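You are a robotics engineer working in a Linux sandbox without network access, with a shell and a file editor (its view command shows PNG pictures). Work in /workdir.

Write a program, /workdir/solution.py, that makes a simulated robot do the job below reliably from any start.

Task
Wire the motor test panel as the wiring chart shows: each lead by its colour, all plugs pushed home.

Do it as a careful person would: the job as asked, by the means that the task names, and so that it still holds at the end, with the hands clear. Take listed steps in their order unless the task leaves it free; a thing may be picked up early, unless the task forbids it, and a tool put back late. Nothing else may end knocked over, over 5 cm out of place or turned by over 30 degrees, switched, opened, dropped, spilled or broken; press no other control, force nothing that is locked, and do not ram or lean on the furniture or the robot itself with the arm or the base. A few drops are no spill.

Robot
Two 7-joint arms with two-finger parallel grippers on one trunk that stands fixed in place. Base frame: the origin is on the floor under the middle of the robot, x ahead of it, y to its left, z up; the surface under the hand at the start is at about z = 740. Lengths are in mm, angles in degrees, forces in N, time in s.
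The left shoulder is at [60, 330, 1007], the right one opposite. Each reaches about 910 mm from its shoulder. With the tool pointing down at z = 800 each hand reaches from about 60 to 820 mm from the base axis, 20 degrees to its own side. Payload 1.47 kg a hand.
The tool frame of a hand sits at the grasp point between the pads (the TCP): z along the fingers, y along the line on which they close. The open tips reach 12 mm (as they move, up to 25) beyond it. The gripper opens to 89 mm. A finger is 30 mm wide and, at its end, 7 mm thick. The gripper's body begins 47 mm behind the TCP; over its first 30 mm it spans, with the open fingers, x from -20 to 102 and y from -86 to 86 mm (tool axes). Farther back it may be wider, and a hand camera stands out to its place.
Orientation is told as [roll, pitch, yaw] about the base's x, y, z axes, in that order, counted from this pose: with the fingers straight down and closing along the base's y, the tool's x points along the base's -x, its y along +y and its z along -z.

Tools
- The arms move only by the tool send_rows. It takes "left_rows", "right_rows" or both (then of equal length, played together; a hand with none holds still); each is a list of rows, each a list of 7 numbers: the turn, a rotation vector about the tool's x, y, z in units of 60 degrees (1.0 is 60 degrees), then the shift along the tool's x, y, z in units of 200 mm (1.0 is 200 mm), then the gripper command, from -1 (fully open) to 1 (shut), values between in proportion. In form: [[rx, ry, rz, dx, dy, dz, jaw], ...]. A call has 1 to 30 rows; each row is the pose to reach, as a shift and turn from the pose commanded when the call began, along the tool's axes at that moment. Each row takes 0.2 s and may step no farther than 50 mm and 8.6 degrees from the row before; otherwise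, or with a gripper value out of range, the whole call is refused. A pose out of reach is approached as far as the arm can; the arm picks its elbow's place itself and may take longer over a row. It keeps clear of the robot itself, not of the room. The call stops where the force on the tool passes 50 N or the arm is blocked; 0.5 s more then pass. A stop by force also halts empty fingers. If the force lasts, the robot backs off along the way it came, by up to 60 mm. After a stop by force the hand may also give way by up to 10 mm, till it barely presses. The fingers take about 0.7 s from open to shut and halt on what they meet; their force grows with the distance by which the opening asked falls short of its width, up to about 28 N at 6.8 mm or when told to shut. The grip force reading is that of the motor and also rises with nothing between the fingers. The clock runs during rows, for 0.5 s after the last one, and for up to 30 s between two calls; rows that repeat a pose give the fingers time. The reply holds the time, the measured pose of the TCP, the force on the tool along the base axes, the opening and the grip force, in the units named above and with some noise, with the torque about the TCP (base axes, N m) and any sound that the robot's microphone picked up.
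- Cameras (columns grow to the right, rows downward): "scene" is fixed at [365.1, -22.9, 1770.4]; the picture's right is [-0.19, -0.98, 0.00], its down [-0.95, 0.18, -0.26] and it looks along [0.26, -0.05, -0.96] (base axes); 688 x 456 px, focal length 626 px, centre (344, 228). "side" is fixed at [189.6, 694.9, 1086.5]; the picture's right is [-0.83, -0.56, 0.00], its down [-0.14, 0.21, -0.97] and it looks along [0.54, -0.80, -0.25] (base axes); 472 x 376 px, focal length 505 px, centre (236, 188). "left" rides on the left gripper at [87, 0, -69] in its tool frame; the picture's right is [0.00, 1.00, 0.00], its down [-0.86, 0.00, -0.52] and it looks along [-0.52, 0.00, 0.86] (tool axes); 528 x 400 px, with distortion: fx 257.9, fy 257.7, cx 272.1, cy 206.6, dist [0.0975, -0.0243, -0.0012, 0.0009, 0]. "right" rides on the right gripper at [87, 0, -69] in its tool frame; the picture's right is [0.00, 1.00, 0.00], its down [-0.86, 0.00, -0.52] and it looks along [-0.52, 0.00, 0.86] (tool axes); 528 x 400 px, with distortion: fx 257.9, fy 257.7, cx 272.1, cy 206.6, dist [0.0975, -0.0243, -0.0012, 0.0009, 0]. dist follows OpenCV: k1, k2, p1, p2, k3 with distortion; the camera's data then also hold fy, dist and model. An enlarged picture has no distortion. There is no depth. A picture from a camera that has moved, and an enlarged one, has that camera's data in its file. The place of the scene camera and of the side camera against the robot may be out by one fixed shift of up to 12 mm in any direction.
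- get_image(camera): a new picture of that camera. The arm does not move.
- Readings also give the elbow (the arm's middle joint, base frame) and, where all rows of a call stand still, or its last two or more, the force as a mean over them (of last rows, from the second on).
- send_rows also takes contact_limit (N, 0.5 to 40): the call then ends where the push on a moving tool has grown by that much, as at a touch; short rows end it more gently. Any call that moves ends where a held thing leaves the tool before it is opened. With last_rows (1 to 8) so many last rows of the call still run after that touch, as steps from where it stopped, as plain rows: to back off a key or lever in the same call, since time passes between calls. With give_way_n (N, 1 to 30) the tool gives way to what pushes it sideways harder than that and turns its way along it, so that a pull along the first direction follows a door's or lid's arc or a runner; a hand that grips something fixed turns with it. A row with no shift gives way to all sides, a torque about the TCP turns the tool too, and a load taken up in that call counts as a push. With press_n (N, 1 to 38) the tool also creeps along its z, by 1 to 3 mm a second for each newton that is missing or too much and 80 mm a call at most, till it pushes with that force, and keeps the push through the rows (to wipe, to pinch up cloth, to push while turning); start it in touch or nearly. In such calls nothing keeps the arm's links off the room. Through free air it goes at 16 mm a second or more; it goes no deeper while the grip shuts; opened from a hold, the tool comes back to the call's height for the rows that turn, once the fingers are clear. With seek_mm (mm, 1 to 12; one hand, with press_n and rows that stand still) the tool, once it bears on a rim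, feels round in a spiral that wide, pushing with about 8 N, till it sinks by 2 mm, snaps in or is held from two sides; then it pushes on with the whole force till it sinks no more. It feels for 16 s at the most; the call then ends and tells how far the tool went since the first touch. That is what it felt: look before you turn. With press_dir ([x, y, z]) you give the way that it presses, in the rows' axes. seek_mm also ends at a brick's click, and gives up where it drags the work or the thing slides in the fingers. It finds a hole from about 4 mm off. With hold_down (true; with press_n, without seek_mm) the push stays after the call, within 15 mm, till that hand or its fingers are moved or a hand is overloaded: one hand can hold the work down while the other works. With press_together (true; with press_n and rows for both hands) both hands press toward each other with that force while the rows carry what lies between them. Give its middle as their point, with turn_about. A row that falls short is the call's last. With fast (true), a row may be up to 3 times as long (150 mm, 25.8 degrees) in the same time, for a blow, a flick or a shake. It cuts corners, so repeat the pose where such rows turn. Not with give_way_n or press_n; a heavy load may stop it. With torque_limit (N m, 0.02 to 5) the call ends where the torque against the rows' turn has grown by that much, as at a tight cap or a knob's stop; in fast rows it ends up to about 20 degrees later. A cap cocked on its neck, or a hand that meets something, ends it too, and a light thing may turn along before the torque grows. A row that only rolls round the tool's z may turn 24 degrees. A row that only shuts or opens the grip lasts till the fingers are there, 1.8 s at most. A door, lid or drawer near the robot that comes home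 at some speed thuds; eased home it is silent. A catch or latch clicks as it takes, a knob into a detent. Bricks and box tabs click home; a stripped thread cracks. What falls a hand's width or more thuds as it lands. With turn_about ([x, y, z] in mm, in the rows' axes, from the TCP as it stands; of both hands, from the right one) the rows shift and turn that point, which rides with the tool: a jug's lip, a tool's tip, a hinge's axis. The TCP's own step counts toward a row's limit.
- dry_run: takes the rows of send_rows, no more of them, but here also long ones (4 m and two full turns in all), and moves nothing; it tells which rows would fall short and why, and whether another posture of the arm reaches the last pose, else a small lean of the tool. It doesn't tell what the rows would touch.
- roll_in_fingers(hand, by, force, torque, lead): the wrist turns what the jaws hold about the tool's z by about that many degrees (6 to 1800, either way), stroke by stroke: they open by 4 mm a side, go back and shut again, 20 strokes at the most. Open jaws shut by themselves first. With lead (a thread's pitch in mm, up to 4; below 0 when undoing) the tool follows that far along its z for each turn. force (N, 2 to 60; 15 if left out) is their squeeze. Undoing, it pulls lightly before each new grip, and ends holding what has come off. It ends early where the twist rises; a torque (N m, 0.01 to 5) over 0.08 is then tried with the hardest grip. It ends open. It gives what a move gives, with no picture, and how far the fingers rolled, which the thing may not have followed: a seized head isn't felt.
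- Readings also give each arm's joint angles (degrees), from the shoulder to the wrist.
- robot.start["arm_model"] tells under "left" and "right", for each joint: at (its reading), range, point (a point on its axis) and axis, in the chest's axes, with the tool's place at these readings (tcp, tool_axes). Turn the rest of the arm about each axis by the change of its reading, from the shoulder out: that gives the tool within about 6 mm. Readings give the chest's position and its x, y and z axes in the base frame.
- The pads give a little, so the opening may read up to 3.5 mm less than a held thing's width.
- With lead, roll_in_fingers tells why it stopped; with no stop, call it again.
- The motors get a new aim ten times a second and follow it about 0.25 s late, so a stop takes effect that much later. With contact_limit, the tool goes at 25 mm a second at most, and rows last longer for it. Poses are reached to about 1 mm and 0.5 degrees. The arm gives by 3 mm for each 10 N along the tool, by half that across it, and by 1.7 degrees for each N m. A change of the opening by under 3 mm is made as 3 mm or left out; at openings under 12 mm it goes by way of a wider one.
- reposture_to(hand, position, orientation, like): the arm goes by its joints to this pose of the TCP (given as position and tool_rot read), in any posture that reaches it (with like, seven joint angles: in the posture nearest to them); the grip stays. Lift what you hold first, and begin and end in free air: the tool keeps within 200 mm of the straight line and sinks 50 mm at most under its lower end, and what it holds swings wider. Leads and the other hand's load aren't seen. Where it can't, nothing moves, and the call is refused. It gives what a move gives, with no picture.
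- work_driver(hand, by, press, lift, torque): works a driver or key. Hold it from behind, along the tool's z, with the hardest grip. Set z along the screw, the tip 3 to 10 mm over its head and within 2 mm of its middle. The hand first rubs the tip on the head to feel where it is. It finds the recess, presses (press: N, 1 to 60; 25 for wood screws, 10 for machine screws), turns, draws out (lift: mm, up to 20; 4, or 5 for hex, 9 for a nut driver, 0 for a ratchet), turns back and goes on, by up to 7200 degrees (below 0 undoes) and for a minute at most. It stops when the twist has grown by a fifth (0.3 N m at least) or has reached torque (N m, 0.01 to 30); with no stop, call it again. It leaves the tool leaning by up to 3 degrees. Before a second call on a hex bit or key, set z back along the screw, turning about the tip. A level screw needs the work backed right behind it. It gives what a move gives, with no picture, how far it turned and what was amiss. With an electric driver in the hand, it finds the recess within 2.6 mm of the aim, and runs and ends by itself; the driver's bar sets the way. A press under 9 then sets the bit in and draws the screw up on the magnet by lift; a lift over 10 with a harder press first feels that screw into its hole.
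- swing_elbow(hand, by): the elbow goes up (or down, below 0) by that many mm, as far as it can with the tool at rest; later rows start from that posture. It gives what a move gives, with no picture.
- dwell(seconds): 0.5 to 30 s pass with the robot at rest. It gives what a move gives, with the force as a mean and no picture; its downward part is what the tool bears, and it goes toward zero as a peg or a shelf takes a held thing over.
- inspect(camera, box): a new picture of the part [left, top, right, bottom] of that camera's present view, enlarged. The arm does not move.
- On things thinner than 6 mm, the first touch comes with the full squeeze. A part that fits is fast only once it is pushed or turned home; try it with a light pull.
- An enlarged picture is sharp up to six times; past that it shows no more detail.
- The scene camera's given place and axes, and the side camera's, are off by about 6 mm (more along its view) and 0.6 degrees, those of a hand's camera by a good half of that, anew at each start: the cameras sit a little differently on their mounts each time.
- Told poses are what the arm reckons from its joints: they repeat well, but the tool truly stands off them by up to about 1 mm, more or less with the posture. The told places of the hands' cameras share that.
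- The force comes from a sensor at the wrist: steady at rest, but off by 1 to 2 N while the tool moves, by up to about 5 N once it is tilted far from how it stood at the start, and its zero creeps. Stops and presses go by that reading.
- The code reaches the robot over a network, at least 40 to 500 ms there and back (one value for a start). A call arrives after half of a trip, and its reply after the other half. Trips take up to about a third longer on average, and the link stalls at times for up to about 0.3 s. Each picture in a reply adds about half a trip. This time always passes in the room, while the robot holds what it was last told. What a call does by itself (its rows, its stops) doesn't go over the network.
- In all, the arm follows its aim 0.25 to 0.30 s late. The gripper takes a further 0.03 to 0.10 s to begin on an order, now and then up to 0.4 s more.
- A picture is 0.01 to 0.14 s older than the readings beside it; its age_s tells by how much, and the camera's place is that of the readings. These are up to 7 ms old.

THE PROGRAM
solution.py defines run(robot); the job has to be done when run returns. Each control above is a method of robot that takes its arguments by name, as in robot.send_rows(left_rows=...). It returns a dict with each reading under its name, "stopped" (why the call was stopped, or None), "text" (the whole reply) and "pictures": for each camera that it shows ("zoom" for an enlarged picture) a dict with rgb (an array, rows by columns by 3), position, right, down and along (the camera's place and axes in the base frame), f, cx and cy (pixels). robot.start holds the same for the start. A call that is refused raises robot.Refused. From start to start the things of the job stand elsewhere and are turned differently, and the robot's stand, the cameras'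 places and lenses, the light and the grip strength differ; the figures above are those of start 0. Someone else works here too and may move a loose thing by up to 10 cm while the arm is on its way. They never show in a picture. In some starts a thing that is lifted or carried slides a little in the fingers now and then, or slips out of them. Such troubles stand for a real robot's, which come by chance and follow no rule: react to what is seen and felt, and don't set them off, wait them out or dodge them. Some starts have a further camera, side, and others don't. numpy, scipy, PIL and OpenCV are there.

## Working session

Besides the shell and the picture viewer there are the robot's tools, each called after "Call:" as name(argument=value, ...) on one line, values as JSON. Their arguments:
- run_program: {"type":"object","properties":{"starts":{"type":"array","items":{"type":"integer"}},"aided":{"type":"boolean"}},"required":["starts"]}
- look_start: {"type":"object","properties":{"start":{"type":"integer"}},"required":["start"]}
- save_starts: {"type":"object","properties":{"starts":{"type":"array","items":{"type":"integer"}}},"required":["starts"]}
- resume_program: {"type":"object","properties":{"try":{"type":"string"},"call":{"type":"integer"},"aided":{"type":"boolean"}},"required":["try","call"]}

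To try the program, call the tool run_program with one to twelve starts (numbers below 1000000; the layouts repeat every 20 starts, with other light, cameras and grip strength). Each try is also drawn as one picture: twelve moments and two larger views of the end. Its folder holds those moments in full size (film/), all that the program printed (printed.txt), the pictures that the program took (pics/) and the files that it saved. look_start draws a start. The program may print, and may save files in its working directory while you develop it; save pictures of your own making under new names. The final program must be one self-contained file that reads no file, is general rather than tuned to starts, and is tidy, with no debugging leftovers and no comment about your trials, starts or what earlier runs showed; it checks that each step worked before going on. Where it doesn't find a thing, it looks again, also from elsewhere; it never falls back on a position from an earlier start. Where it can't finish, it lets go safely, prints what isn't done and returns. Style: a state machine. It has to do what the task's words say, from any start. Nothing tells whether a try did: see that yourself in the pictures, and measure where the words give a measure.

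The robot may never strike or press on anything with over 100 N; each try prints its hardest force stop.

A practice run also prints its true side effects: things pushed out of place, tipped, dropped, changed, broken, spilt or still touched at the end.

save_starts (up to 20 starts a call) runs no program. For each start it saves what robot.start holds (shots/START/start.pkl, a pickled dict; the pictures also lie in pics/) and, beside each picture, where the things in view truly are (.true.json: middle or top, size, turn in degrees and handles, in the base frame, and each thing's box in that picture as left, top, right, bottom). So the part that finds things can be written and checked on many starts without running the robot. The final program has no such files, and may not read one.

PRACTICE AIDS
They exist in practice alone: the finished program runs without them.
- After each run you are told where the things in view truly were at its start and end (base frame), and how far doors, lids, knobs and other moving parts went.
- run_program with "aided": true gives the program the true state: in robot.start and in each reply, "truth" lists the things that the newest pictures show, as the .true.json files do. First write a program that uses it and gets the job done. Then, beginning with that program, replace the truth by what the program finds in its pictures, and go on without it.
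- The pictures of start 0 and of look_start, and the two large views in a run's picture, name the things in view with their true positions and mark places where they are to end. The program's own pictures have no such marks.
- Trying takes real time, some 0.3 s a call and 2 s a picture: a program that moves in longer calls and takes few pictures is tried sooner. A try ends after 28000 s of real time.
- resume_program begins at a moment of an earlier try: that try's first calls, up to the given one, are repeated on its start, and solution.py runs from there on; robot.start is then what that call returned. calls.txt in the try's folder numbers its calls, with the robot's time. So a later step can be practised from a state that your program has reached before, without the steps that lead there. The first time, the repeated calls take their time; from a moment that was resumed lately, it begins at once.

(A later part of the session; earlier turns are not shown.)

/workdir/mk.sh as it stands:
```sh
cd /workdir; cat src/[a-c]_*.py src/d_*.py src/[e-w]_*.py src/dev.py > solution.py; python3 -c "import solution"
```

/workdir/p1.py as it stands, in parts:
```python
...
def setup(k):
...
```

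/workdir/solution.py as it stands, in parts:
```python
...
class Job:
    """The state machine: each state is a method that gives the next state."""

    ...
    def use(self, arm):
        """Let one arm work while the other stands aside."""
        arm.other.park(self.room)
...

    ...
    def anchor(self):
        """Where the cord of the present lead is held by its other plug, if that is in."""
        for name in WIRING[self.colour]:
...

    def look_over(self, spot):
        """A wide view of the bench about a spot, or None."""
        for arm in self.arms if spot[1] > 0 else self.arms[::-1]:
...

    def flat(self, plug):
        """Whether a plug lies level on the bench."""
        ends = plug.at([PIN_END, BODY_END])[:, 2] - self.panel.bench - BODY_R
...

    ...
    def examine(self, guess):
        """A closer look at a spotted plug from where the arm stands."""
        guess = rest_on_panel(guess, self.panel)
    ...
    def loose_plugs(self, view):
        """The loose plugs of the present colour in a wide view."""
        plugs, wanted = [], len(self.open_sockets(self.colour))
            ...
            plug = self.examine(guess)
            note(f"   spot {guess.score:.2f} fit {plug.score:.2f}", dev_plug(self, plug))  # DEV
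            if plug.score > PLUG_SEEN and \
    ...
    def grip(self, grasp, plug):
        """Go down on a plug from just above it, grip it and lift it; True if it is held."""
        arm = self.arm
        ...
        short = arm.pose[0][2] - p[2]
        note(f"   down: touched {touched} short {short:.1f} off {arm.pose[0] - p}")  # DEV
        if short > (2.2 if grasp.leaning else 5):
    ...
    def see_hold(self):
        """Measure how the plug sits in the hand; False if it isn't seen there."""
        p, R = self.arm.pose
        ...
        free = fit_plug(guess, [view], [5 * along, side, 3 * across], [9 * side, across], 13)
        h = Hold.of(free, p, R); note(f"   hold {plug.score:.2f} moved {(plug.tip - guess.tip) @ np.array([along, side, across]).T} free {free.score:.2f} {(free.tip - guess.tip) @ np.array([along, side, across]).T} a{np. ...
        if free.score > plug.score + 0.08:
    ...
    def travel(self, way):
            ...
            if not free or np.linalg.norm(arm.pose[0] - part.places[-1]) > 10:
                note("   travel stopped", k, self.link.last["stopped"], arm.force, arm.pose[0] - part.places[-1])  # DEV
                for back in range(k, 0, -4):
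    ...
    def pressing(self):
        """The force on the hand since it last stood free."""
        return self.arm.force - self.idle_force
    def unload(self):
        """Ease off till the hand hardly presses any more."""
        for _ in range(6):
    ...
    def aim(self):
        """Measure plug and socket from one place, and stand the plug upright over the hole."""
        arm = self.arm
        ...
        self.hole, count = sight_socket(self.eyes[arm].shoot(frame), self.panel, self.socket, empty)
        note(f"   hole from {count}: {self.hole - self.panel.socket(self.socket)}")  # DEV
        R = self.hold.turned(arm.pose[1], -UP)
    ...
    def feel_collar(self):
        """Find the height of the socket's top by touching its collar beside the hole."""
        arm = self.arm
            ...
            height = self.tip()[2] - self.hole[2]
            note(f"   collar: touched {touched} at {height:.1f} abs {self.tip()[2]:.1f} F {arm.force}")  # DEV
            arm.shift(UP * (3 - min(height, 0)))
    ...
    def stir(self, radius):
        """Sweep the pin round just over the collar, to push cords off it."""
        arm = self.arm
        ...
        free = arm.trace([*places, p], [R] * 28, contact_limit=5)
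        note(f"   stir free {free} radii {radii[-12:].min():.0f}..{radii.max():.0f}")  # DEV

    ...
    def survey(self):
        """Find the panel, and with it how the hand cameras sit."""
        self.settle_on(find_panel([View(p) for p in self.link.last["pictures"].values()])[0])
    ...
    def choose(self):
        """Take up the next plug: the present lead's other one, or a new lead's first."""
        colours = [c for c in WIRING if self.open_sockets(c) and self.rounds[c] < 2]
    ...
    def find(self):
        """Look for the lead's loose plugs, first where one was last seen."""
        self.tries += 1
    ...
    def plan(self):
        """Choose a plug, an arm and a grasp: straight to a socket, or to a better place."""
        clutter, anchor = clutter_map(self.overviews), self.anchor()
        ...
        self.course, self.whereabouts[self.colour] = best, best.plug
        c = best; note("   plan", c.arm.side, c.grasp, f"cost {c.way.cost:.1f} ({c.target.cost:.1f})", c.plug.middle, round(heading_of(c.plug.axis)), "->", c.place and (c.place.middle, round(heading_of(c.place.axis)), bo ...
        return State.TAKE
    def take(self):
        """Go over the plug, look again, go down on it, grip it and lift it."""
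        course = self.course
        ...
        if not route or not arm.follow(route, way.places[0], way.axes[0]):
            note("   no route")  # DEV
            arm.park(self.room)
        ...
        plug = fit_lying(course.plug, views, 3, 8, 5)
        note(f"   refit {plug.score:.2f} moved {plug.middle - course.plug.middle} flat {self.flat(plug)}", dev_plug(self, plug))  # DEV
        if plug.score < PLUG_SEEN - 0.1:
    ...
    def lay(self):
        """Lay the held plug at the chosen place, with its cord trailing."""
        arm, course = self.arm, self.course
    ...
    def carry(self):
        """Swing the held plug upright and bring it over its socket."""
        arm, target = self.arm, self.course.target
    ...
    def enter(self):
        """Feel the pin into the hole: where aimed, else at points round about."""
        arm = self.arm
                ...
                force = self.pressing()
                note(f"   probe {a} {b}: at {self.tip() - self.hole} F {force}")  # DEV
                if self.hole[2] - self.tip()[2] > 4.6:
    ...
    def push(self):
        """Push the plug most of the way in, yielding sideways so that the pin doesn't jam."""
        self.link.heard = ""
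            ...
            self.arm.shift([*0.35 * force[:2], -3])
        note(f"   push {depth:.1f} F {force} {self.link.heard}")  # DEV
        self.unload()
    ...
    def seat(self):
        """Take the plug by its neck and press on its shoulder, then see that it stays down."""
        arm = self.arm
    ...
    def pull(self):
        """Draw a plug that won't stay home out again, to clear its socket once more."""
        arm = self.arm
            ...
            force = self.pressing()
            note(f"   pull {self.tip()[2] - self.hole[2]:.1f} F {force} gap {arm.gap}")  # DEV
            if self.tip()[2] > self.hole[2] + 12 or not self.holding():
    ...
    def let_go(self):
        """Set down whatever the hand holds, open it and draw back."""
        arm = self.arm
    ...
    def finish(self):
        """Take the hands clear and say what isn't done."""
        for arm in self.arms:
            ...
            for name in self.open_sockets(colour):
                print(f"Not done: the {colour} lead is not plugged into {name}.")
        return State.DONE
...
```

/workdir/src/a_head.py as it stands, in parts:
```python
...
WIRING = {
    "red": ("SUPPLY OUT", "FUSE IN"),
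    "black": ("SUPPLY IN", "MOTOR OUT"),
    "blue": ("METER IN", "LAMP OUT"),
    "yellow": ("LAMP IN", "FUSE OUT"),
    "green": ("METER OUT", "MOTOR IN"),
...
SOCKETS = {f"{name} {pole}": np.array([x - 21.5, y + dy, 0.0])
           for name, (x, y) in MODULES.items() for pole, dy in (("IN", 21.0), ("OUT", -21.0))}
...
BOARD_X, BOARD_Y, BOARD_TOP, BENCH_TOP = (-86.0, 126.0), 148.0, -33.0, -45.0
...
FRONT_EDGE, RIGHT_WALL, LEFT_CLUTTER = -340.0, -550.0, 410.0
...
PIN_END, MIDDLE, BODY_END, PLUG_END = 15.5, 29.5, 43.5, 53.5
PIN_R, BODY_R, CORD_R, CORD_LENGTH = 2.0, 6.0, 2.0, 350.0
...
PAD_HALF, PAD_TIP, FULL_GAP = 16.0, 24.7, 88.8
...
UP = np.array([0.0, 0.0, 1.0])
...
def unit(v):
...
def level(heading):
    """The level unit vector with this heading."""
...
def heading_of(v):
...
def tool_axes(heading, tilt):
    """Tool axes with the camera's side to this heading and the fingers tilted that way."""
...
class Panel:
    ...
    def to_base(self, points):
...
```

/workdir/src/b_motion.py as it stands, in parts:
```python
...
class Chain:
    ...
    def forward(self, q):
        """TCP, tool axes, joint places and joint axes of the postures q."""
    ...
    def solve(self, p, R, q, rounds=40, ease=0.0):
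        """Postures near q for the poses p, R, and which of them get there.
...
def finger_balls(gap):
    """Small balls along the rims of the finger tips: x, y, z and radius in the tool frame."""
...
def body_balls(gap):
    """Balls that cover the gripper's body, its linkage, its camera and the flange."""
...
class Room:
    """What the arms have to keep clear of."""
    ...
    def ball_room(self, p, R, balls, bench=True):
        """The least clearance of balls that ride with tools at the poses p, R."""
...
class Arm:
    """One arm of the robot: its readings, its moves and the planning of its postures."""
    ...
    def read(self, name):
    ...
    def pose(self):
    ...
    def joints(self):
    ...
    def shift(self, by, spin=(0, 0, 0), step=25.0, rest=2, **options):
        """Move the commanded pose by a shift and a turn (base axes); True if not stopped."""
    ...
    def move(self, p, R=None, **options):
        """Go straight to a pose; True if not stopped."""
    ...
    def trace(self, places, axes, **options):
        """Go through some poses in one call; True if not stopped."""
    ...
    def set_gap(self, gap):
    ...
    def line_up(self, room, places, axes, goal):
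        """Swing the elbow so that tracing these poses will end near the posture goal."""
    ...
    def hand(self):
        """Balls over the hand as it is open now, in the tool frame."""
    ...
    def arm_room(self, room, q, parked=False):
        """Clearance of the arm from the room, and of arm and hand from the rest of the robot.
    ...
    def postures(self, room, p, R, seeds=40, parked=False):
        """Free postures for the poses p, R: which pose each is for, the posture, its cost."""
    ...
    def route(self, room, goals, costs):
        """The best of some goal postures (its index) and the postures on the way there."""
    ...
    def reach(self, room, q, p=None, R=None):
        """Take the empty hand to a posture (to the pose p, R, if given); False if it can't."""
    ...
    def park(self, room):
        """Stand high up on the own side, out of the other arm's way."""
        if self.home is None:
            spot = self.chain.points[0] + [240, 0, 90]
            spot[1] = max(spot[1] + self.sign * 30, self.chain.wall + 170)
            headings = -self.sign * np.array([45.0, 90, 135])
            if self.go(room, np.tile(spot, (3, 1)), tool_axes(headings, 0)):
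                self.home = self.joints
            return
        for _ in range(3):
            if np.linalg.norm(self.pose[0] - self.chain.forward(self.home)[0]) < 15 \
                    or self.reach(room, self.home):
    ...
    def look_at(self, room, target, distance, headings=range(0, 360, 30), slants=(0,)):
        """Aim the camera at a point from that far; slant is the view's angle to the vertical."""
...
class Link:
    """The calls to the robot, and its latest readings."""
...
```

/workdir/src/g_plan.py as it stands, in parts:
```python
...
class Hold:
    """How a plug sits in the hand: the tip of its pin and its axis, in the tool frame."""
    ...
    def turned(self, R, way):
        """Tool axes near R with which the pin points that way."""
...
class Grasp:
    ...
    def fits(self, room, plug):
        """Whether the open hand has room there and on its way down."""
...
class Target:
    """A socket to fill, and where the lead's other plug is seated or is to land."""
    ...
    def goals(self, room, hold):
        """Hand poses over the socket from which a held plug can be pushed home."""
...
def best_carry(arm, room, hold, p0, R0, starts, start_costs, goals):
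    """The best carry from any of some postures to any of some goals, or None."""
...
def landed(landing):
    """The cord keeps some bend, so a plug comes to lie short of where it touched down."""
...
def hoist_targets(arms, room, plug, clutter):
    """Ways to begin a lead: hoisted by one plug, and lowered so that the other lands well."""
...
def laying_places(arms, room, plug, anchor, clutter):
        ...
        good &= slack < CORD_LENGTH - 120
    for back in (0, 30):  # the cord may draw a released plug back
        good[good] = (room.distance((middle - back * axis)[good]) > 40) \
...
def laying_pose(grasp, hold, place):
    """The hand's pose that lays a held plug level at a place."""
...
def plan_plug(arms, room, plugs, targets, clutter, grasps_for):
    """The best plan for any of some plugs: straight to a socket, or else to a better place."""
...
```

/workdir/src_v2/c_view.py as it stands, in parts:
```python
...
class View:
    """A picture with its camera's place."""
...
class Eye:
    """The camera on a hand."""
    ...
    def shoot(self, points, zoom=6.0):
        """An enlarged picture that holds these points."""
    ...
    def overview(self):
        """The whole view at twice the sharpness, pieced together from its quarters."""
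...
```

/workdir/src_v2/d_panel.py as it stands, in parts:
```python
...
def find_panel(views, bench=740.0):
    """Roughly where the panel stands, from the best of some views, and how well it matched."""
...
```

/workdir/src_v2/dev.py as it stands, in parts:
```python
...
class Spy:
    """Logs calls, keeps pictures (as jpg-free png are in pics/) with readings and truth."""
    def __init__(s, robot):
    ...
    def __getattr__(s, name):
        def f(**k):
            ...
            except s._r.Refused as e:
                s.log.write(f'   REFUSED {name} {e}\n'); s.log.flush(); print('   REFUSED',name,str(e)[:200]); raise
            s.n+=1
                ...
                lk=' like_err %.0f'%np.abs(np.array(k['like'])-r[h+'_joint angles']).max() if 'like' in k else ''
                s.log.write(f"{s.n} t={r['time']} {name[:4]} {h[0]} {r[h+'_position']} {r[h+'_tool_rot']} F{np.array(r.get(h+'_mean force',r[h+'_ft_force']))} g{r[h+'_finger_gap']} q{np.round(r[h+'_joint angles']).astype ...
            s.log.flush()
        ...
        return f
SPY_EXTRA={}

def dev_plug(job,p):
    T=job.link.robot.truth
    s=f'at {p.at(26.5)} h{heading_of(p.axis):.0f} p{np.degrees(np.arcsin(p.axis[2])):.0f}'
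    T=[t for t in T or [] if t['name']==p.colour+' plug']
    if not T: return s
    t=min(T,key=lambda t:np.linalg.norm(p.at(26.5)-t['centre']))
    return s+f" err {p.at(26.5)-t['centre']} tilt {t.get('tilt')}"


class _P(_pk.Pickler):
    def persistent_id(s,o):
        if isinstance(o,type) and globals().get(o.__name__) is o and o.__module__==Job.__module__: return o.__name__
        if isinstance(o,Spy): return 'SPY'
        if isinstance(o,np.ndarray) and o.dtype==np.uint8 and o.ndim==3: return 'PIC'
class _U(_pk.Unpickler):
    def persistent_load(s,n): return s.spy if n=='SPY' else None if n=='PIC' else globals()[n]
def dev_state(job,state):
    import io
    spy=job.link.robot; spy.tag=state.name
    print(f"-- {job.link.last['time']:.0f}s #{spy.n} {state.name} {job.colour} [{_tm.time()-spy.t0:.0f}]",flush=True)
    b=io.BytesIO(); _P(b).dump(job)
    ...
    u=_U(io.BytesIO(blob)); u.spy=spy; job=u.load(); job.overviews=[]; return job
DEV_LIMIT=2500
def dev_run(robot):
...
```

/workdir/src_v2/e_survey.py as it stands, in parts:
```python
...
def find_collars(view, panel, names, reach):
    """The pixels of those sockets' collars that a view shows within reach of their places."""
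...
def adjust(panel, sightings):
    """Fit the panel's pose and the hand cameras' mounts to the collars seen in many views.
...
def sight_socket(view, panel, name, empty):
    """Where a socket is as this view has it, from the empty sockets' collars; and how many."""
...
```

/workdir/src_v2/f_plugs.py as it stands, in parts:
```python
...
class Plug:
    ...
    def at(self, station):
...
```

View /workdir/v/m.png

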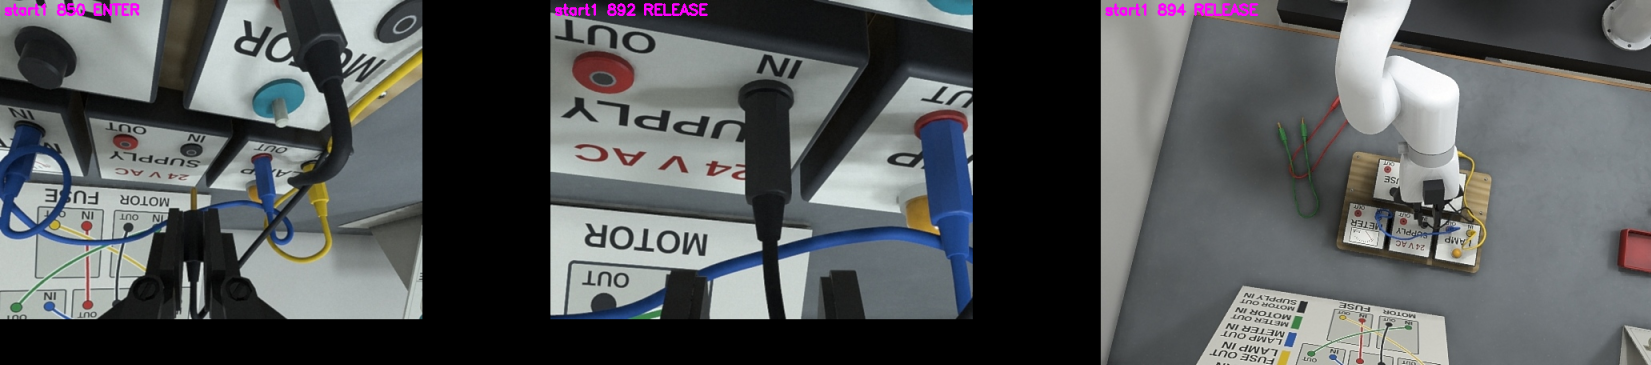

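```bash
cd /workdir && cp src/h_job.py /tmp/h_job_old.py && cat > src/h_job.py <<'EOF'
# ---------------------------------------------------------------- the job

class State(Enum):
    SURVEY = auto()
    CHOOSE = auto()
    FIND = auto()
    PLAN = auto()
    TAKE = auto()
    LAY = auto()
    CARRY = auto()
    ENTER = auto()
    PUSH = auto()
    SEAT = auto()
    PULL = auto()
    RELEASE = auto()
    PUT_BACK = auto()
    LET_GO = auto()
    CHECK = auto()
    FINISH = auto()
    DONE = auto()


LOOKOUTS = [(-100, -250), (-100, 250), (-190, 0), (70, -330), (70, 330), (-10, 0),
            (-200, -380), (-200, 380)]
PROBES = [(0, 0), (2.6, 0), (-2.6, 0), (1.3, 2), (-1.3, -2), (-1.3, 2), (1.3, -2), (5.2, 0),
          (-5.2, 0), (3.9, 2), (-3.9, -2), (3.9, -2), (-3.9, 2)]
PLUG_SEEN = 0.55
SHOULDER = BODY_END - PIN_END + 0.7  # the pads' height on a plug that is home
TRIES, ROUNDS = 7, 3  # how often a plug is tried in a row, and how often a lead is taken up


class Job:
    """The state machine: each state is a method that gives the next state."""

    def __init__(self, robot):
        self.link = Link(robot)
        self.arms = [Arm(self.link, "left"), Arm(self.link, "right")]
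        self.arms[0].other, self.arms[1].other = self.arms[::-1]
        self.eyes = {arm: Eye(arm) for arm in self.arms}
        self.random = np.random.default_rng(2)
        self.panel = self.room = None
        self.filled = set()  # the sockets with a plug in them
        self.whereabouts = {}  # colour: where a loose plug of it was last seen or expected
        self.rounds = dict.fromkeys(WIRING, 0)  # how often each lead was put off
        self.colour = self.arm = self.course = self.hold = self.way_back = None
        self.overviews, self.plugs = [], []
        self.tries, self.pulls = 0, 0
        self.misses = []  # the places and grasps that failed on the present lead
        self.hole = self.idle_force = self.body_grip = None

    def run(self, state=State.SURVEY):
        while state is not State.DONE:
            dev_state(self, state)  # DEV
            state = getattr(self, state.name.lower())()

    # Helpers: looking

    @property
    def socket(self):
        return self.course.target.socket

    def settle_on(self, panel):
        self.panel, self.room = panel, Room(panel, self.filled)
        for arm in self.arms:
            arm.chain.wall = panel.to_base([0, RIGHT_WALL, 0])[1]

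    def use(self, arm):
        """Let one arm work while the other stands aside."""
        arm.other.park(self.room)
        self.arm = arm
        return self.eyes[arm]

    def open_sockets(self, colour):
        return [name for name in WIRING[colour] if name not in self.filled]

    def anchor(self):
        """Where the cord of the present lead is held by its other plug, if that is in."""
        for name in WIRING[self.colour]:
            if name in self.filled:
                return self.panel.socket(name) + UP * (PLUG_END - PIN_END)
        return None

    def look_over(self, spot):
        """A wide view of the bench about a spot, or None."""
        for arm in self.arms if spot[1] > 0 else self.arms[::-1]:
            eye = self.use(arm)
            if arm.look_at(self.room, spot, 345, slants=(0, 12, 25)):
                if arm.gap < 80:
                    arm.set_gap(FULL_GAP)
                return eye.overview()
        return None

    def flat(self, plug):
        """Whether a plug lies level on the bench."""
        ends = plug.at([PIN_END, BODY_END])[:, 2] - self.panel.bench - BODY_R
        return np.abs(ends).max() < 3 and abs(plug.axis[2]) < 0.1

    def look_twice(self, guess, steps):
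        """Two enlarged pictures of a plug, with the freest of some steps between them."""
        arm, eye = self.arm, self.eyes[self.arm]
        views = [eye.shoot(guess.surround(24))]
        p, R = arm.pose
        q, reached = arm.chain.solve(p + steps, R, [arm.joints] * len(steps), 6)
        clear = np.minimum(self.room.ball_room(p + steps, np.array([R] * len(steps)), arm.hand()),
                           arm.arm_room(self.room, q))
        clear = np.minimum(clear, 25) * reached
        if clear.max() > 10:
            arm.shift(steps[clear.argmax()], contact_limit=5)
            views.append(eye.shoot(guess.surround(24)))
        return views

    def examine(self, guess):
        """A closer look at a spotted plug from where the arm stands."""
        guess = rest_on_panel(guess, self.panel)
        view = self.eyes[self.arm].shoot(guess.surround(22))
        if self.room.distance(guess.at([0, MIDDLE, PLUG_END])).min() > 10:
            return fit_lying(guess, [view], 3, 3, 1)
        plug = fit_lying(guess, [view], 3, 14, 6)
        if plug.score < PLUG_SEEN - 0.15:
            return plug
        here, side = self.arm.pose[0], unit(np.cross(plug.axis, UP))
        views = self.look_twice(plug, np.outer([70, -70], side) + UP * 12)
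        self.arm.move(here)
        return fit_lying(plug, views, 2, 16, 11)

    def loose_plugs(self, view):
        """The loose plugs of the present colour in a wide view."""
        plugs, wanted = [], len(self.open_sockets(self.colour))
        for guess in spot_plugs(view, self.colour, self.panel.bench + BODY_R, 6):
            if len(plugs) == wanted or guess.score < 0.35:
                break
            plug = self.examine(guess)
            note(f"   spot {guess.score:.2f} fit {plug.score:.2f}", dev_plug(self, plug))  # DEV
            if plug.score > PLUG_SEEN and \
                    all(np.linalg.norm(plug.middle - other.middle) > 8 for other in plugs):
                plugs.append(plug)
        return plugs

    # Helpers: holding and carrying

    def grasps_for(self, plug):
        """The grasps that suit a plug and haven't failed on it where it lies."""
        failed = [grasp for at, grasp in self.misses if np.linalg.norm(at - plug.middle) < 12]
        return [grasp for grasp in LEANING * bool(self.flat(plug)) + FROM_ABOVE
                if not any(grasp.angle == other.angle and grasp.station == other.station
                           for other in failed)]

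    def holding(self):
        return 9.5 < self.arm.gap < 14.5

    def grip(self, grasp, plug):
        """Go down on a plug from just above it, grip it and lift it; True if it is held."""
        arm = self.arm
        p, R = grasp.pose(plug)
        touched = not arm.move(p - UP * (3 if grasp.leaning else 0), R, step=1.2,
                               contact_limit=3, rest=0)
        short = arm.pose[0][2] - p[2]
        note(f"   down: touched {touched} short {short:.1f} off {arm.pose[0] - p}")  # DEV
        if short > (3 if grasp.leaning else 5):
            return False
        if touched and grasp.leaning:
            plug = Plug(plug.colour, plug.tip + UP * (short + 1.0), plug.axis)
        if touched:
            arm.shift(UP * 0.8)
        arm.set_gap(0)
        self.hold = Hold.of(plug, *arm.pose)
        self.hold.tip[1] = self.hold.axis[1] = 0
        note("   gap", arm.gap)  # DEV
        return 10.3 < arm.gap < (12.9 if grasp.leaning else 14) \
            and arm.shift(UP * LIFT, step=5, contact_limit=7) and self.holding() \
            and self.see_hold()

    def see_hold(self):
        """Measure how the plug sits in the hand; False if it isn't seen there."""
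        p, R = self.arm.pose
        guess = self.hold.plug(self.colour, p, R)
        view = self.eyes[self.arm].shoot(guess.surround(14))
        along, side = guess.axis, R[:, 1]
        across = np.cross(along, side)
        plug = fit_plug(guess, [view], [3 * along, side, 0.15 * across], [0.3 * side, across], 13)
        free = fit_plug(guess, [view], [5 * along, side, 3 * across], [9 * side, across], 13)
        h = Hold.of(free, p, R); note(f"   hold {plug.score:.2f} moved {(plug.tip - guess.tip) @ np.array([along, side, across]).T} free {free.score:.2f} {(free.tip - guess.tip) @ np.array([along, side, across]).T} a{np.degrees(np.arctan2(h.axis[0], h.axis[2])):.0f}", dev_plug(self, plug))  # DEV
        if free.score > plug.score + 0.08:
            plug = free
        if plug.score > 0.35:
            self.hold = Hold.of(plug, p, R)
        return plug.score > 0.35

    def travel(self, way, limit=7):
        """Carry the plug along a way, feeling for snags; True if it gets to the end."""
        arm = self.arm
        for k in range(1, len(way.places), 4):
            part = way.part(slice(k, k + 4))
            arm.line_up(self.room, part.places, part.axes, part.postures[-1])
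            free = arm.trace(part.places, part.axes, contact_limit=limit)
            left = np.linalg.norm(part.places - arm.pose[0], axis=1)
            self.way_back = way.part(np.arange(k + left.argmin(), -1, -1))
            if not free or left[-1] > 10 or not self.holding():
                note("   travel stopped", k, len(way.places), self.link.last["stopped"], arm.force, left, arm.gap); dev_look(self)  # DEV
                return False
        return True

    def withdraw(self):
        """Draw the open hand back and up, sidling out from under cords that catch on it."""
        arm = self.arm
        p, R = arm.pose
        for goal in (p - 25 * R[:, 2], p - 70 * R[:, 2] + 75 * UP):
            for side in (0, 0, 20, -40, 60, -80):
                if side:
                    arm.shift(side * R[:, 1] - 15 * R[:, 2] * [1, 1, 0], step=5, contact_limit=4)
                if arm.move(goal, step=5, contact_limit=4):
                    break
                note("   withdraw snag", arm.force, arm.pose[0] - goal); dev_look(self)  # DEV

    # Helpers: at the socket

    def tip(self):
        p, R = self.arm.pose
        return p + R @ self.hold.tip

    def put_tip(self, target):
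        for _ in range(3):
            self.arm.shift(target - self.tip(), step=4)
            if np.linalg.norm(target - self.tip()) < 0.45:
                break

    def pressing(self):
        """The force on the hand since it last stood free."""
        if self.link.last["stopped"]:
            self.arm.shift(np.zeros(3))
        return self.arm.force - self.idle_force

    def unload(self):
        """Ease off till the hand hardly presses any more."""
        for _ in range(5):
            force = self.pressing()
            if force[2] < 3:
                break
            self.arm.shift([*0.3 * force[:2], min(0.5 * force[2], 8)], step=6)

    def aim(self):
        """Measure plug and socket from one place, and stand the plug upright over the hole."""
        arm = self.arm
        empty = [name for name in SOCKETS if name not in self.filled
                 and np.linalg.norm(SOCKETS[name] - SOCKETS[self.socket]) < 125]
        frame = np.array([self.panel.socket(name) for name in empty])[:, None] \
            + 16 * level(np.arange(0.0, 360.0, 90.0))
        self.hole, count = sight_socket(self.eyes[arm].shoot(frame), self.panel, self.socket, empty)
        note(f"   hole from {count}: {self.hole - self.panel.socket(self.socket)}")  # DEV
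        R = self.hold.turned(arm.pose[1], -UP)
        return arm.move(self.hole + UP * 10 - R @ self.hold.tip, R, step=5, contact_limit=7)

    def feel_collar(self):
        """Find the height of the socket's top by touching its collar beside the hole."""
        arm = self.arm
        for side in np.outer([4.5, -4.5], arm.pose[1][:, 1]):
            arm.shift(self.hole + side + UP * 7 - self.tip(), step=4)
            touched = not arm.shift(-UP * 11, step=1.1, contact_limit=2.5)
            height = self.tip()[2] - self.hole[2]
            note(f"   collar: touched {touched} at {height:.1f} abs {self.tip()[2]:.1f} F {arm.force}")  # DEV
            arm.shift(UP * (3 - min(height, 0)))
            if touched and abs(height) < 2:
                self.hole[2] += height
                return

    def stir(self, radius):
        """Sweep the pin round just over the collar, to push cords off it."""
        arm = self.arm
        self.put_tip(self.hole + UP * 1.0)
        p, R = arm.pose
        steps = np.arange(1, 28)
        ways = level(heading_of(R[:, 1]) + 30.0 * steps)
        radii = np.interp(steps, [0, 1, 14], [0, 3, radius])
        balls = np.vstack([finger_balls(HELD_GAP), body_balls(HELD_GAP), self.hold.balls()[1:]])
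        for _ in range(12):
            places = p + ways * radii[:, None]
            radii[self.room.ball_room(places, np.tile(R, (27, 1, 1)), balls) < 1.5] *= 0.85
        free = arm.trace([*places, p], [R] * 28, contact_limit=5)
        note(f"   stir free {free} radii {radii[-12:].min():.0f}..{radii.max():.0f}")  # DEV

    def proud(self):
        """How far the pads stand above the shoulder of a plug that is home."""
        p, R = self.arm.pose
        return (p + R @ FRONT_CORNER)[2] - self.hole[2] - SHOULDER

    # States

    def survey(self):
        """Find the panel, and with it how the hand cameras sit."""
        self.settle_on(find_panel([View(p) for p in self.link.last["pictures"].values()])[0])
        sightings = []
        corners = self.panel.to_base([[x, y, 0] for x in (-70, 70) for y in (-135, 135)])
        for arm in self.arms:
            eye = self.use(arm)
            for distance, headings, slants in ((310, (60, 90, 120), (0, 10, 25)),
                                               (225, (150, 180, 210), (50, 40)),
                                               (270, (-120, -90, -60), (0, 10, 25)),
                                               (270, (0, 30, -30), (-25, -15))):
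                if arm.look_at(self.room, self.panel.origin, distance,
                               arm.sign * np.array(headings), slants):
                    view = eye.shoot(corners)
                    sightings.append((view, find_collars(view, self.panel, SOCKETS, 20)))
        panel, mounts, misfit = adjust(self.panel, [s for s in sightings if len(s[1]) > 3])
        note("   panel", panel.pose, mounts, round(misfit, 2), [len(s[1]) for s in sightings])  # DEV
        self.settle_on(panel)
        for arm in self.arms:
            arm.mount = mounts[arm.side]
        for spot in LOOKOUTS[:2]:
            view = self.look_over(self.panel.to_base([*spot, BENCH_TOP]))
            for colour in WIRING if view else ():
                for plug in spot_plugs(view, colour, self.panel.bench + BODY_R, 1):
                    if plug.score > getattr(self.whereabouts.get(colour), "score", 0.45):
                        self.whereabouts[colour] = plug
        return State.CHOOSE

    def choose(self):
        """Take up the next plug: the present lead's other one, or a new lead's first."""
        colours = [c for c in WIRING if self.open_sockets(c) and self.rounds[c] < ROUNDS]
        if not colours:
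            return State.CHECK
        self.colour = min(colours, key=lambda c: (self.rounds[c], len(self.open_sockets(c))))
        self.tries, self.misses = 0, []
        return State.FIND

    def find(self):
        """Look for the lead's loose plugs, first where one was last seen."""
        self.tries += 1
        spots = [self.panel.to_base([x, y, BENCH_TOP]) for x, y in LOOKOUTS]
        if self.colour in self.whereabouts:
            last = self.whereabouts[self.colour].at(PLUG_END)
            spots.sort(key=lambda spot: np.linalg.norm(spot - last))
            spots.insert(0, np.array([*last[:2], self.panel.bench]))
        self.overviews = []
        for spot in spots if self.tries <= TRIES else ():
            view = self.look_over(spot)
            self.overviews += [view] if view else []
            self.plugs = self.loose_plugs(view) if view else []
            if self.plugs:
                return State.PLAN
        self.rounds[self.colour] += 1
        return State.CHOOSE

    def plan(self):
        """Choose a plug, an arm and a grasp: straight to a socket, or to a better place."""
        clutter, anchor = clutter_map(self.overviews), self.anchor()
        targets = [Target(name, anchor, cost=12 * (anchor is None))
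                   for name in self.open_sockets(self.colour)]
        if anchor is None:
            targets += hoist_targets(self.arms, self.room, self.plugs[0], clutter)
        for target in targets:
            target.cost += self.random.uniform(0, 2 * len(self.misses))
        targets.sort(key=lambda target: target.cost)
        course = plan_plug(self.arms, self.room, self.plugs, targets, clutter, self.grasps_for)
        if not course:
            note("   no plan"); dev_look(self)  # DEV
            self.tries += 2
            return State.FIND
        self.course, self.whereabouts[self.colour] = course, course.plug
        c = course; note("   plan", c.arm.side, c.grasp, f"cost {c.way.cost:.1f} ({c.target.cost:.1f})", c.plug.middle, round(heading_of(c.plug.axis)), "->", c.place and ("LAY", c.place.middle, round(heading_of(c.place.axis))), c.target.socket, c.target.landing and (c.target.landing.middle, round(heading_of(c.target.landing.axis))))  # DEV
        return State.TAKE

    def take(self):
        """Go over the plug, look again, go down on it, grip it and lift it."""
        course = self.course
        arm, grasp, way = course.arm, course.grasp, course.way
        self.use(arm)
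        arm.set_gap(grasp.gap)
        if not arm.reach(self.room, way.postures[0], way.places[0], way.axes[0]):
            note("   no route")  # DEV
            self.misses.append((course.plug.middle, grasp))
            arm.park(self.room)
            return State.FIND
        back, side = -unit(way.axes[0][:, 0] * [1, 1, 0]), way.axes[0][:, 1]
        steps = np.array([(55, 30, 15), (55, -30, 15), (35, 20, 45), (35, -20, 45), (0, 0, 60)])
        plug = fit_lying(course.plug, self.look_twice(course.plug, steps @ [back, side, UP]), 3, 8, 5)
        note(f"   refit {plug.score:.2f} moved {plug.middle - course.plug.middle} flat {self.flat(plug)}", dev_plug(self, plug))  # DEV
        if plug.score < PLUG_SEEN - 0.1:
            if self.tries > 1:
                self.misses.append((course.plug.middle, grasp))
            return State.FIND
        if self.flat(plug):
            plug = plug.levelled()
        if np.linalg.norm(plug.tip - course.plug.tip) > 15 or not grasp.fits(self.room, plug) \
                or (grasp.leaning and not self.flat(plug)):
            self.tries += 1
            self.plugs = [plug]
            return State.PLAN if self.tries <= TRIES else State.FIND
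        p, R = grasp.pose(plug)
        if arm.move(p + UP * LIFT, R, contact_limit=5, rest=0) \
                and arm.move(p + UP * 7, R, contact_limit=4, step=4) and self.grip(grasp, plug):
            return State.LAY if course.place else State.CARRY
        self.misses.append((plug.middle, grasp))
        return State.LET_GO

    def lay(self):
        """Lay the held plug at the chosen place, with its cord trailing."""
        arm, course = self.arm, self.course
        if not self.travel(course.way):
            return State.PUT_BACK
        p, R = laying_pose(course.grasp, self.hold, course.place)
        arm.move(p + UP * 7, R, step=5, contact_limit=5)
        return State.LET_GO

    def carry(self):
        """Swing the held plug upright and bring it over its socket."""
        arm, target = self.arm, self.course.target
        way = best_carry(arm, self.room, self.hold, *arm.pose, arm.joints[None], np.zeros(1),
                         target.goals(self.room, self.hold))
        note("   carry", way and f"cost {way.cost:.1f} to heading {heading_of(way.axes[-1][:, 0]):.0f} top {way.places[:, 2].max():.0f}")  # DEV
        if not way:
            self.misses.append((self.course.plug.middle, self.course.grasp))
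            return State.LET_GO
        if not self.travel(way):
            return State.PUT_BACK
        if target.landing:
            self.whereabouts[self.colour] = landed(target.landing)
        self.pulls = 0
        return State.ENTER

    def enter(self):
        """Feel the pin into the hole: where aimed, else at points round about."""
        arm = self.arm
        hover = arm.pose[0]
        if self.see_hold() and self.aim():
            self.feel_collar()
            self.stir(11 + 9 * self.pulls)
            out, side = unit(arm.pose[1][:, 0] * [1, 1, 0]), arm.pose[1][:, 1]
            for a, b in PROBES:
                self.put_tip(self.hole + a * out + b * side + UP * 2)
                self.idle_force = arm.force
                arm.shift(-UP * 5, step=1.25, contact_limit=4)
                for _ in range(5):
                    force = self.pressing()
                    note(f"   probe {a} {b}: at {self.tip() - self.hole} F {force}")  # DEV
                    if self.hole[2] - self.tip()[2] > 4.6:
                        return State.PUSH
                    if force[2] > 7:
                        break
                    arm.shift([*0.3 * force[:2], -np.clip((8.5 - force[2]) * 0.7, 1, 3)], step=4)
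                self.eyes[arm].shoot(self.hole + 14 * np.vstack([np.eye(3), -np.eye(3)]))  # DEV
                self.unload()
                arm.shift(UP * (self.hole[2] + 2 - self.tip()[2]))
                if not self.holding():
                    break
        note("   enter failed", arm.force, self.link.last["stopped"]); dev_look(self)  # DEV
        arm.move(hover, step=5, contact_limit=7)
        return State.PUT_BACK

    def push(self):
        """Push the plug most of the way in, yielding sideways so that the pin doesn't jam."""
        for _ in range(25):
            force, depth = self.pressing(), self.hole[2] - self.tip()[2]
            if force[2] > 19 or depth > STARTED - 1:
                break
            self.arm.shift([*0.35 * force[:2], -3])
        note(f"   push {depth:.1f} F {force}")  # DEV
        self.unload()
        return State.SEAT

    def seat(self):
        """Take the plug by its neck and press on its shoulder, then see that it stays down."""
        arm = self.arm
        p, R = arm.pose
        self.body_grip = p - self.tip() * UP
        neck = max(self.tip()[2] + BODY_END, self.hole[2] + SHOULDER) + 4
        arm.set_gap(RELEASE_GAP)
        arm.shift(UP * (neck - (p + R @ FRONT_CORNER)[2]), step=5)
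        for _ in range(4):
            arm.set_gap(0)
            note(f"   neck gap {arm.gap} at {self.proud():.1f} F {self.pressing()}")  # DEV
            if 4.5 < arm.gap < 10 or arm.gap < 2:
                break
            step = 4 if arm.gap > 10 else -3.5
            arm.set_gap(RELEASE_GAP)
            arm.shift(UP * step)
        if arm.gap < 2:
            return State.LET_GO
        lowest = self.proud()
        for _ in range(30):
            force, proud = self.pressing(), self.proud()
            if force[2] > (25 if proud < 1.2 else 36) or not -4 < proud < lowest + 3:
                break
            lowest = min(lowest, proud)
            arm.shift([*0.35 * force[:2], -3.5 if force[2] < 22 else -2.2], step=2)
        self.unload()
        note(f"   seat: pressed {proud:.1f} F {force} eased {self.proud():.1f} gap {arm.gap}")  # DEV
        if self.proud() > 1.8 and self.pulls < 3:
            self.eyes[arm].shoot(self.hole + 22 * np.vstack([np.eye(3), -np.eye(3)]))  # DEV
            self.body_grip += UP * (self.hole[2] - PIN_END + min(self.proud(), 8))
            return State.PULL
        return State.RELEASE

    def pull(self):
        """Draw a plug that won't stay home out again, to clear its socket once more."""
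        arm = self.arm
        self.pulls += 1
        arm.set_gap(RELEASE_GAP)
        arm.move(self.body_grip, step=4, contact_limit=5)
        arm.set_gap(0)
        for _ in range(30):
            force = self.pressing()
            note(f"   pull {self.tip()[2] - self.hole[2]:.1f} F {force} gap {arm.gap}")  # DEV
            if self.tip()[2] > self.hole[2] + 12 or not self.holding():
                break
            arm.shift([*0.35 * force[:2], 3.5])
        if self.holding():
            arm.shift(self.way_back.places[0] - arm.pose[0], step=5, contact_limit=5)
            return State.ENTER
        arm.set_gap(RELEASE_GAP)
        arm.move(self.body_grip, step=4, contact_limit=5)
        return State.SEAT

    def release(self):
        """Let go of the seated plug and draw back."""
        self.arm.set_gap(RELEASE_GAP)
        self.withdraw()
        self.link.robot.get_image(camera="scene")  # DEV
        note("   released", dev_plug(self, Plug(self.colour, self.hole - UP * PIN_END, -UP)))  # DEV
        self.filled.add(self.socket)
        self.settle_on(self.panel)
        return State.CHOOSE

    def put_back(self):
        """Carry the plug back the way it came."""
        self.misses.append((self.course.plug.middle, self.course.grasp))
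        if self.holding():
            self.travel(self.way_back, 10)
        return State.LET_GO

    def let_go(self):
        """Set down whatever the hand holds, open it and draw back."""
        arm = self.arm
        if self.holding():
            drop = self.tip()[2] - self.panel.bench - BODY_R
            if drop < 12 or arm.shift(-UP * (drop - 7), step=4, contact_limit=3):
                arm.shift(-UP * (self.tip()[2] - self.panel.bench - 3), step=1.5, contact_limit=2.5)
            self.whereabouts[self.colour] = self.hold.plug(self.colour, *arm.pose)
            note("   let go", dev_plug(self, self.whereabouts[self.colour]))  # DEV
        arm.set_gap(OPEN_GAP)
        self.withdraw()
        return State.FIND

    def check(self):
        dev_views(self)  # DEV
        return State.FINISH

    def finish(self):
        """Take the hands clear and say what isn't done."""
        for arm in self.arms:
            arm.park(self.room)
        for colour in WIRING:
            for name in self.open_sockets(colour):
                print(f"Not done: the {colour} lead is not plugged into {name}.")
        return State.DONE


def run(robot):
    return dev_run(robot)  # DEV
    Job(robot).run()
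EOF
python3 - <<'EOF'
import re
s=open('/workdir/src/b_motion.py').read()
old=s[s.index('        if self.home is None:\n'):s.index('        for _ in range(3):\n            if np.linalg.norm(self.pose[0] - self.chain.forward(self.home)')]
new='''        if self.home is None:
            spot = self.chain.points[0] + [240, 0, 90]
            spot[1] = max(spot[1] + self.sign * 30, self.chain.wall + 170)
            headings = -self.sign * np.array([45.0, 90, 135])
            _, q, cost = self.postures(room, np.tile(spot, (3, 1)), tool_axes(headings, 0))
            if not len(q):
                return
            self.home = q[np.argmin(cost + 0.5 * np.abs(q[:, [0, 2, 4, 6]]).sum(1))]
'''
s=s.replace(old,new)
open('/workdir/src/b_motion.py','w').write(s)
d=open('/workdir/src/dev.py').read()
d=d.replace("SPY_EXTRA={}\n","""SPY_EXTRA={}
def note(*w):
    with open('notes.txt','a') as o: print(*w,file=o)
def dev_look(job):
    r=job.link.robot
    r.get_image(camera='scene')
    if job.arm: r.get_image(camera=job.arm.side)
    if 'side' in r.start['pictures']: r.get_image(camera='side')
def dev_views(job):
    for arm in job.arms:
        eye=job.use(arm)
        for dist,hs,sl in ((260,(150,165),(55,45)),(260,(180,195,165),(50,40)),(260,(110,125,95),(50,40)),(300,range(0,360,30),(0,10))):
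            if arm.look_at(job.room,job.panel.origin+UP*10,dist,arm.sign*np.array(hs),sl):
                if arm.gap<80: arm.set_gap(FULL_GAP)
                eye.overview()
    for arm in job.arms: arm.park(job.room)
    job.link.robot.get_image(camera='scene')
    for c,ns in WIRING.items():
        for n in ns: note('   final',c,n,dev_plug(job,Plug(c,job.panel.socket(n)-UP*PIN_END,-UP)))
""")
d=d.replace("print('   REFUSED'","note('   REFUSED'").replace("""print(f"-- {job""","""note(f"-- {job""").replace("""spy.t0:.0f}]",flush=True)""","""spy.t0:.0f}]")""")
d=d.replace("                s.log.write(f\"{s.n} t=","                for x in ex:\n                    if x.startswith(('heard','stops')): note('      *',s.n,x)\n                s.log.write(f\"{s.n} t=")
d=d.replace("DEV_LIMIT=2500","DEV_LIMIT=1500")
open('/workdir/src/dev.py','w').write(d)
EOF
sh mk.sh; sed -n 1,32p src/dev.py | cut -c1-160; cat p1.py | head -30
```

```text
# ======== DEV ========
import pickle as _pk, time as _tm
np.set_printoptions(precision=1, suppress=True, linewidth=200)
class Spy:
    """Logs calls, keeps pictures (as jpg-free png are in pics/) with readings and truth."""
    def __init__(s, robot):
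        s._r=robot; s.start=dict(robot.start); s.Refused=robot.Refused; s.last=robot.start; s.n=0; s.shots=[]; s.tag=''; s.log=open('log.txt','w'); s.t0=_tm.tim
    def __getattr__(s, name):
        def f(**k):
            try: r=getattr(s._r,name)(**k)
            except s._r.Refused as e:
                s.log.write(f'   REFUSED {name} {e}\n'); s.log.flush(); note('   REFUSED',name,str(e)[:200]); raise
            s.n+=1
            if 'truth' in r: s.truth=r['truth']
            if name in('inspect','get_image'):
                pic=dict(list(r['pictures'].values())[0]); rgb=pic.pop('rgb')
                pic['png']=cv2.imencode('.jpg',rgb[:,:,::-1],[1,97])[1].tobytes()
                pic.update(n=s.n,tag=s.tag,cam=k['camera'],read={a:b for a,b in s.last.items() if a not in('pictures','truth','text','arm_model')},truth=r.get('
                with open('shots.pk','ab') as o: _pk.dump(pic,o)
                s.log.write(f'{s.n} {name} {k} [{s.tag}]\n')
                if name=='get_image' and 'left_position' not in r: r={**s.last,**r}
            else:
                s.last=r
                h=k.get('hand') or ('left' if 'left_rows' in k else 'right')
                ex=[x[:110] for x in r['text'].split('\n') if not x.startswith(('left_','right_','time','chest','left joints','right joints'))]
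                o={a:b for a,b in k.items() if a not in('left_rows','right_rows','hand','position','orientation','like')}
                lk=' like_err %.0f'%np.abs(np.array(k['like'])-r[h+'_joint angles']).max() if 'like' in k else ''
                for x in ex:
                    if x.startswith(('heard','stops')): note('      *',s.n,x)
                s.log.write(f"{s.n} t={r['time']} {name[:4]} {h[0]} {r[h+'_position']} {r[h+'_tool_rot']} F{np.array(r.get(h+'_mean force',r[h+'_ft_force']))} g
exec(open('common.py').read())
import json
class FakeRobot: pass
def setup(k):
    st=pickle.load(open(f'shots/{k}/start.pkl','rb')); r=FakeRobot(); r.start=st; link=Link(r)
    L,Rr=Arm(link,'left'),Arm(link,'right'); L.other,Rr.other=Rr,L
    panel=find_panel([View(p) for p in st['pictures'].values()])[0]
    panel=Panel(round((panel.pose[0]-540)/50)*50+540,round((panel.pose[1]-20)/50)*50+20,785,0)
    T={}
    for f in glob.glob(f'shots/{k}/pics/*.true.json'):
        j=json.load(open(f)); j=j if isinstance(j,list) else j.get('things',j)
        for t in j:
            if t['name'].endswith('plug'): T[tuple(t['centre'])]=t
    return [L,Rr],panel,list(T.values())
if __name__=='__main__':
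  for k in map(int,sys.argv[1:]):
    arms,panel,T=setup(k); print('start',k,panel.pose); filled=[]
    for c,socks in WIRING.items():
        for t,so in zip([t for t in T if t['name'].startswith(c)],socks):
            room=Room(panel,filled); a=level(t['yaw']-90); plug=Plug(c,np.array(t['centre'])+a*26.5,a)
            t0=time.time(); pl=plan_insertion(arms,room,plug,so); t1=time.time()
            s=f'  {c:6} {so:10} {plug.middle[:2].round()} h{heading_of(a):.0f}: '
            if pl: s+=f'{pl.arm.side} a{pl.grasp.angle} c{pl.way.cost:.1f} ->h{heading_of(pl.way.axes[-1][:,1])+90:.0f} zmax {pl.way.places[:,2].max():.0f}'
            s+=f' ({t1-t0:.1f}s)'
            if not pl or pl.way.cost>6:
                pl=plan_laying(arms,room,plug,so,None,lambda g:np.zeros(g.shape[:-1]),[Grasp(90,MIDDLE,f) for f in(False,True)])
                s+=' LAY '+(f'{pl.arm.side} c{pl.way.cost:.1f} at {pl.place.middle[:2].round()} h{heading_of(pl.place.axis):.0f}' if pl else 'NONE')+f' ({time.time()-t1:.1f}s)'
            print(s,flush=True); filled.append(so)
```

```bash
cd /workdir && sed -i 's/depth > STARTED - 1:/depth > STARTED:/' src/h_job.py && sh mk.sh && timeout 250 python3 - <<'EOF'
exec(open('p1.py').read().split("if __name__")[0])
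for k in (0,1,2,3):
    arms,panel,T=setup(k); room=Room(panel)
    for a in arms:
        a.chain.wall=panel.to_base([0,RIGHT_WALL,0])[1]
        a.reach=lambda *x:True
        a.park(room); print(k,a.side,np.degrees(a.home).round(), np.degrees(a.joints).round(), [np.degrees(w).round() for w in a.route(room,a.home[None],np.zeros(1))[1]][:-1])
EOF
```

```text
0 left [ -0. -46.  -4. 133.  -3.  93. -48.] [  40.  -12.  -13.  118.   -3.   74. -152.] []
0 right [ 11. -47. -11. 133.  -8.  94. -42.] [-64. -37.  49. 121.  27.  86. 156.] []
1 left [ -4. -46.  -2. 133.  -2.  93. -50.] [  27.   -6.    2.  116.    0.   69. -151.] []
1 right [ -1. -46.  -3. 133.  -2.  93. -49.] [  73.  -50.  -39.  124.  -29.   98. -139.] []
2 left [ -2. -46.  -3. 133.  -2.  93. -49.] [  44.  -21.   -9.  115.   -3.   86. -144.] []
2 right [-11. -47.   9. 133.   7.  94. -49.] [  58.  -13.  -30.  120.   -7.   71. -149.] [array([ 28.,   5.,   7., 114., -13.,  95., -78.])]
3 left [ -3. -46.  -2. 133.  -2.  93. -50.] [  60.  -24.  -21.  118.   -9.   85. -139.] []
3 right [ -1. -46.  -3. 133.  -2.  93. -49.] [  57.  -29.  -21.  122.  -10.   86. -140.] [array([ 30., -18., -21., 110., -33., 106., -83.])]
```

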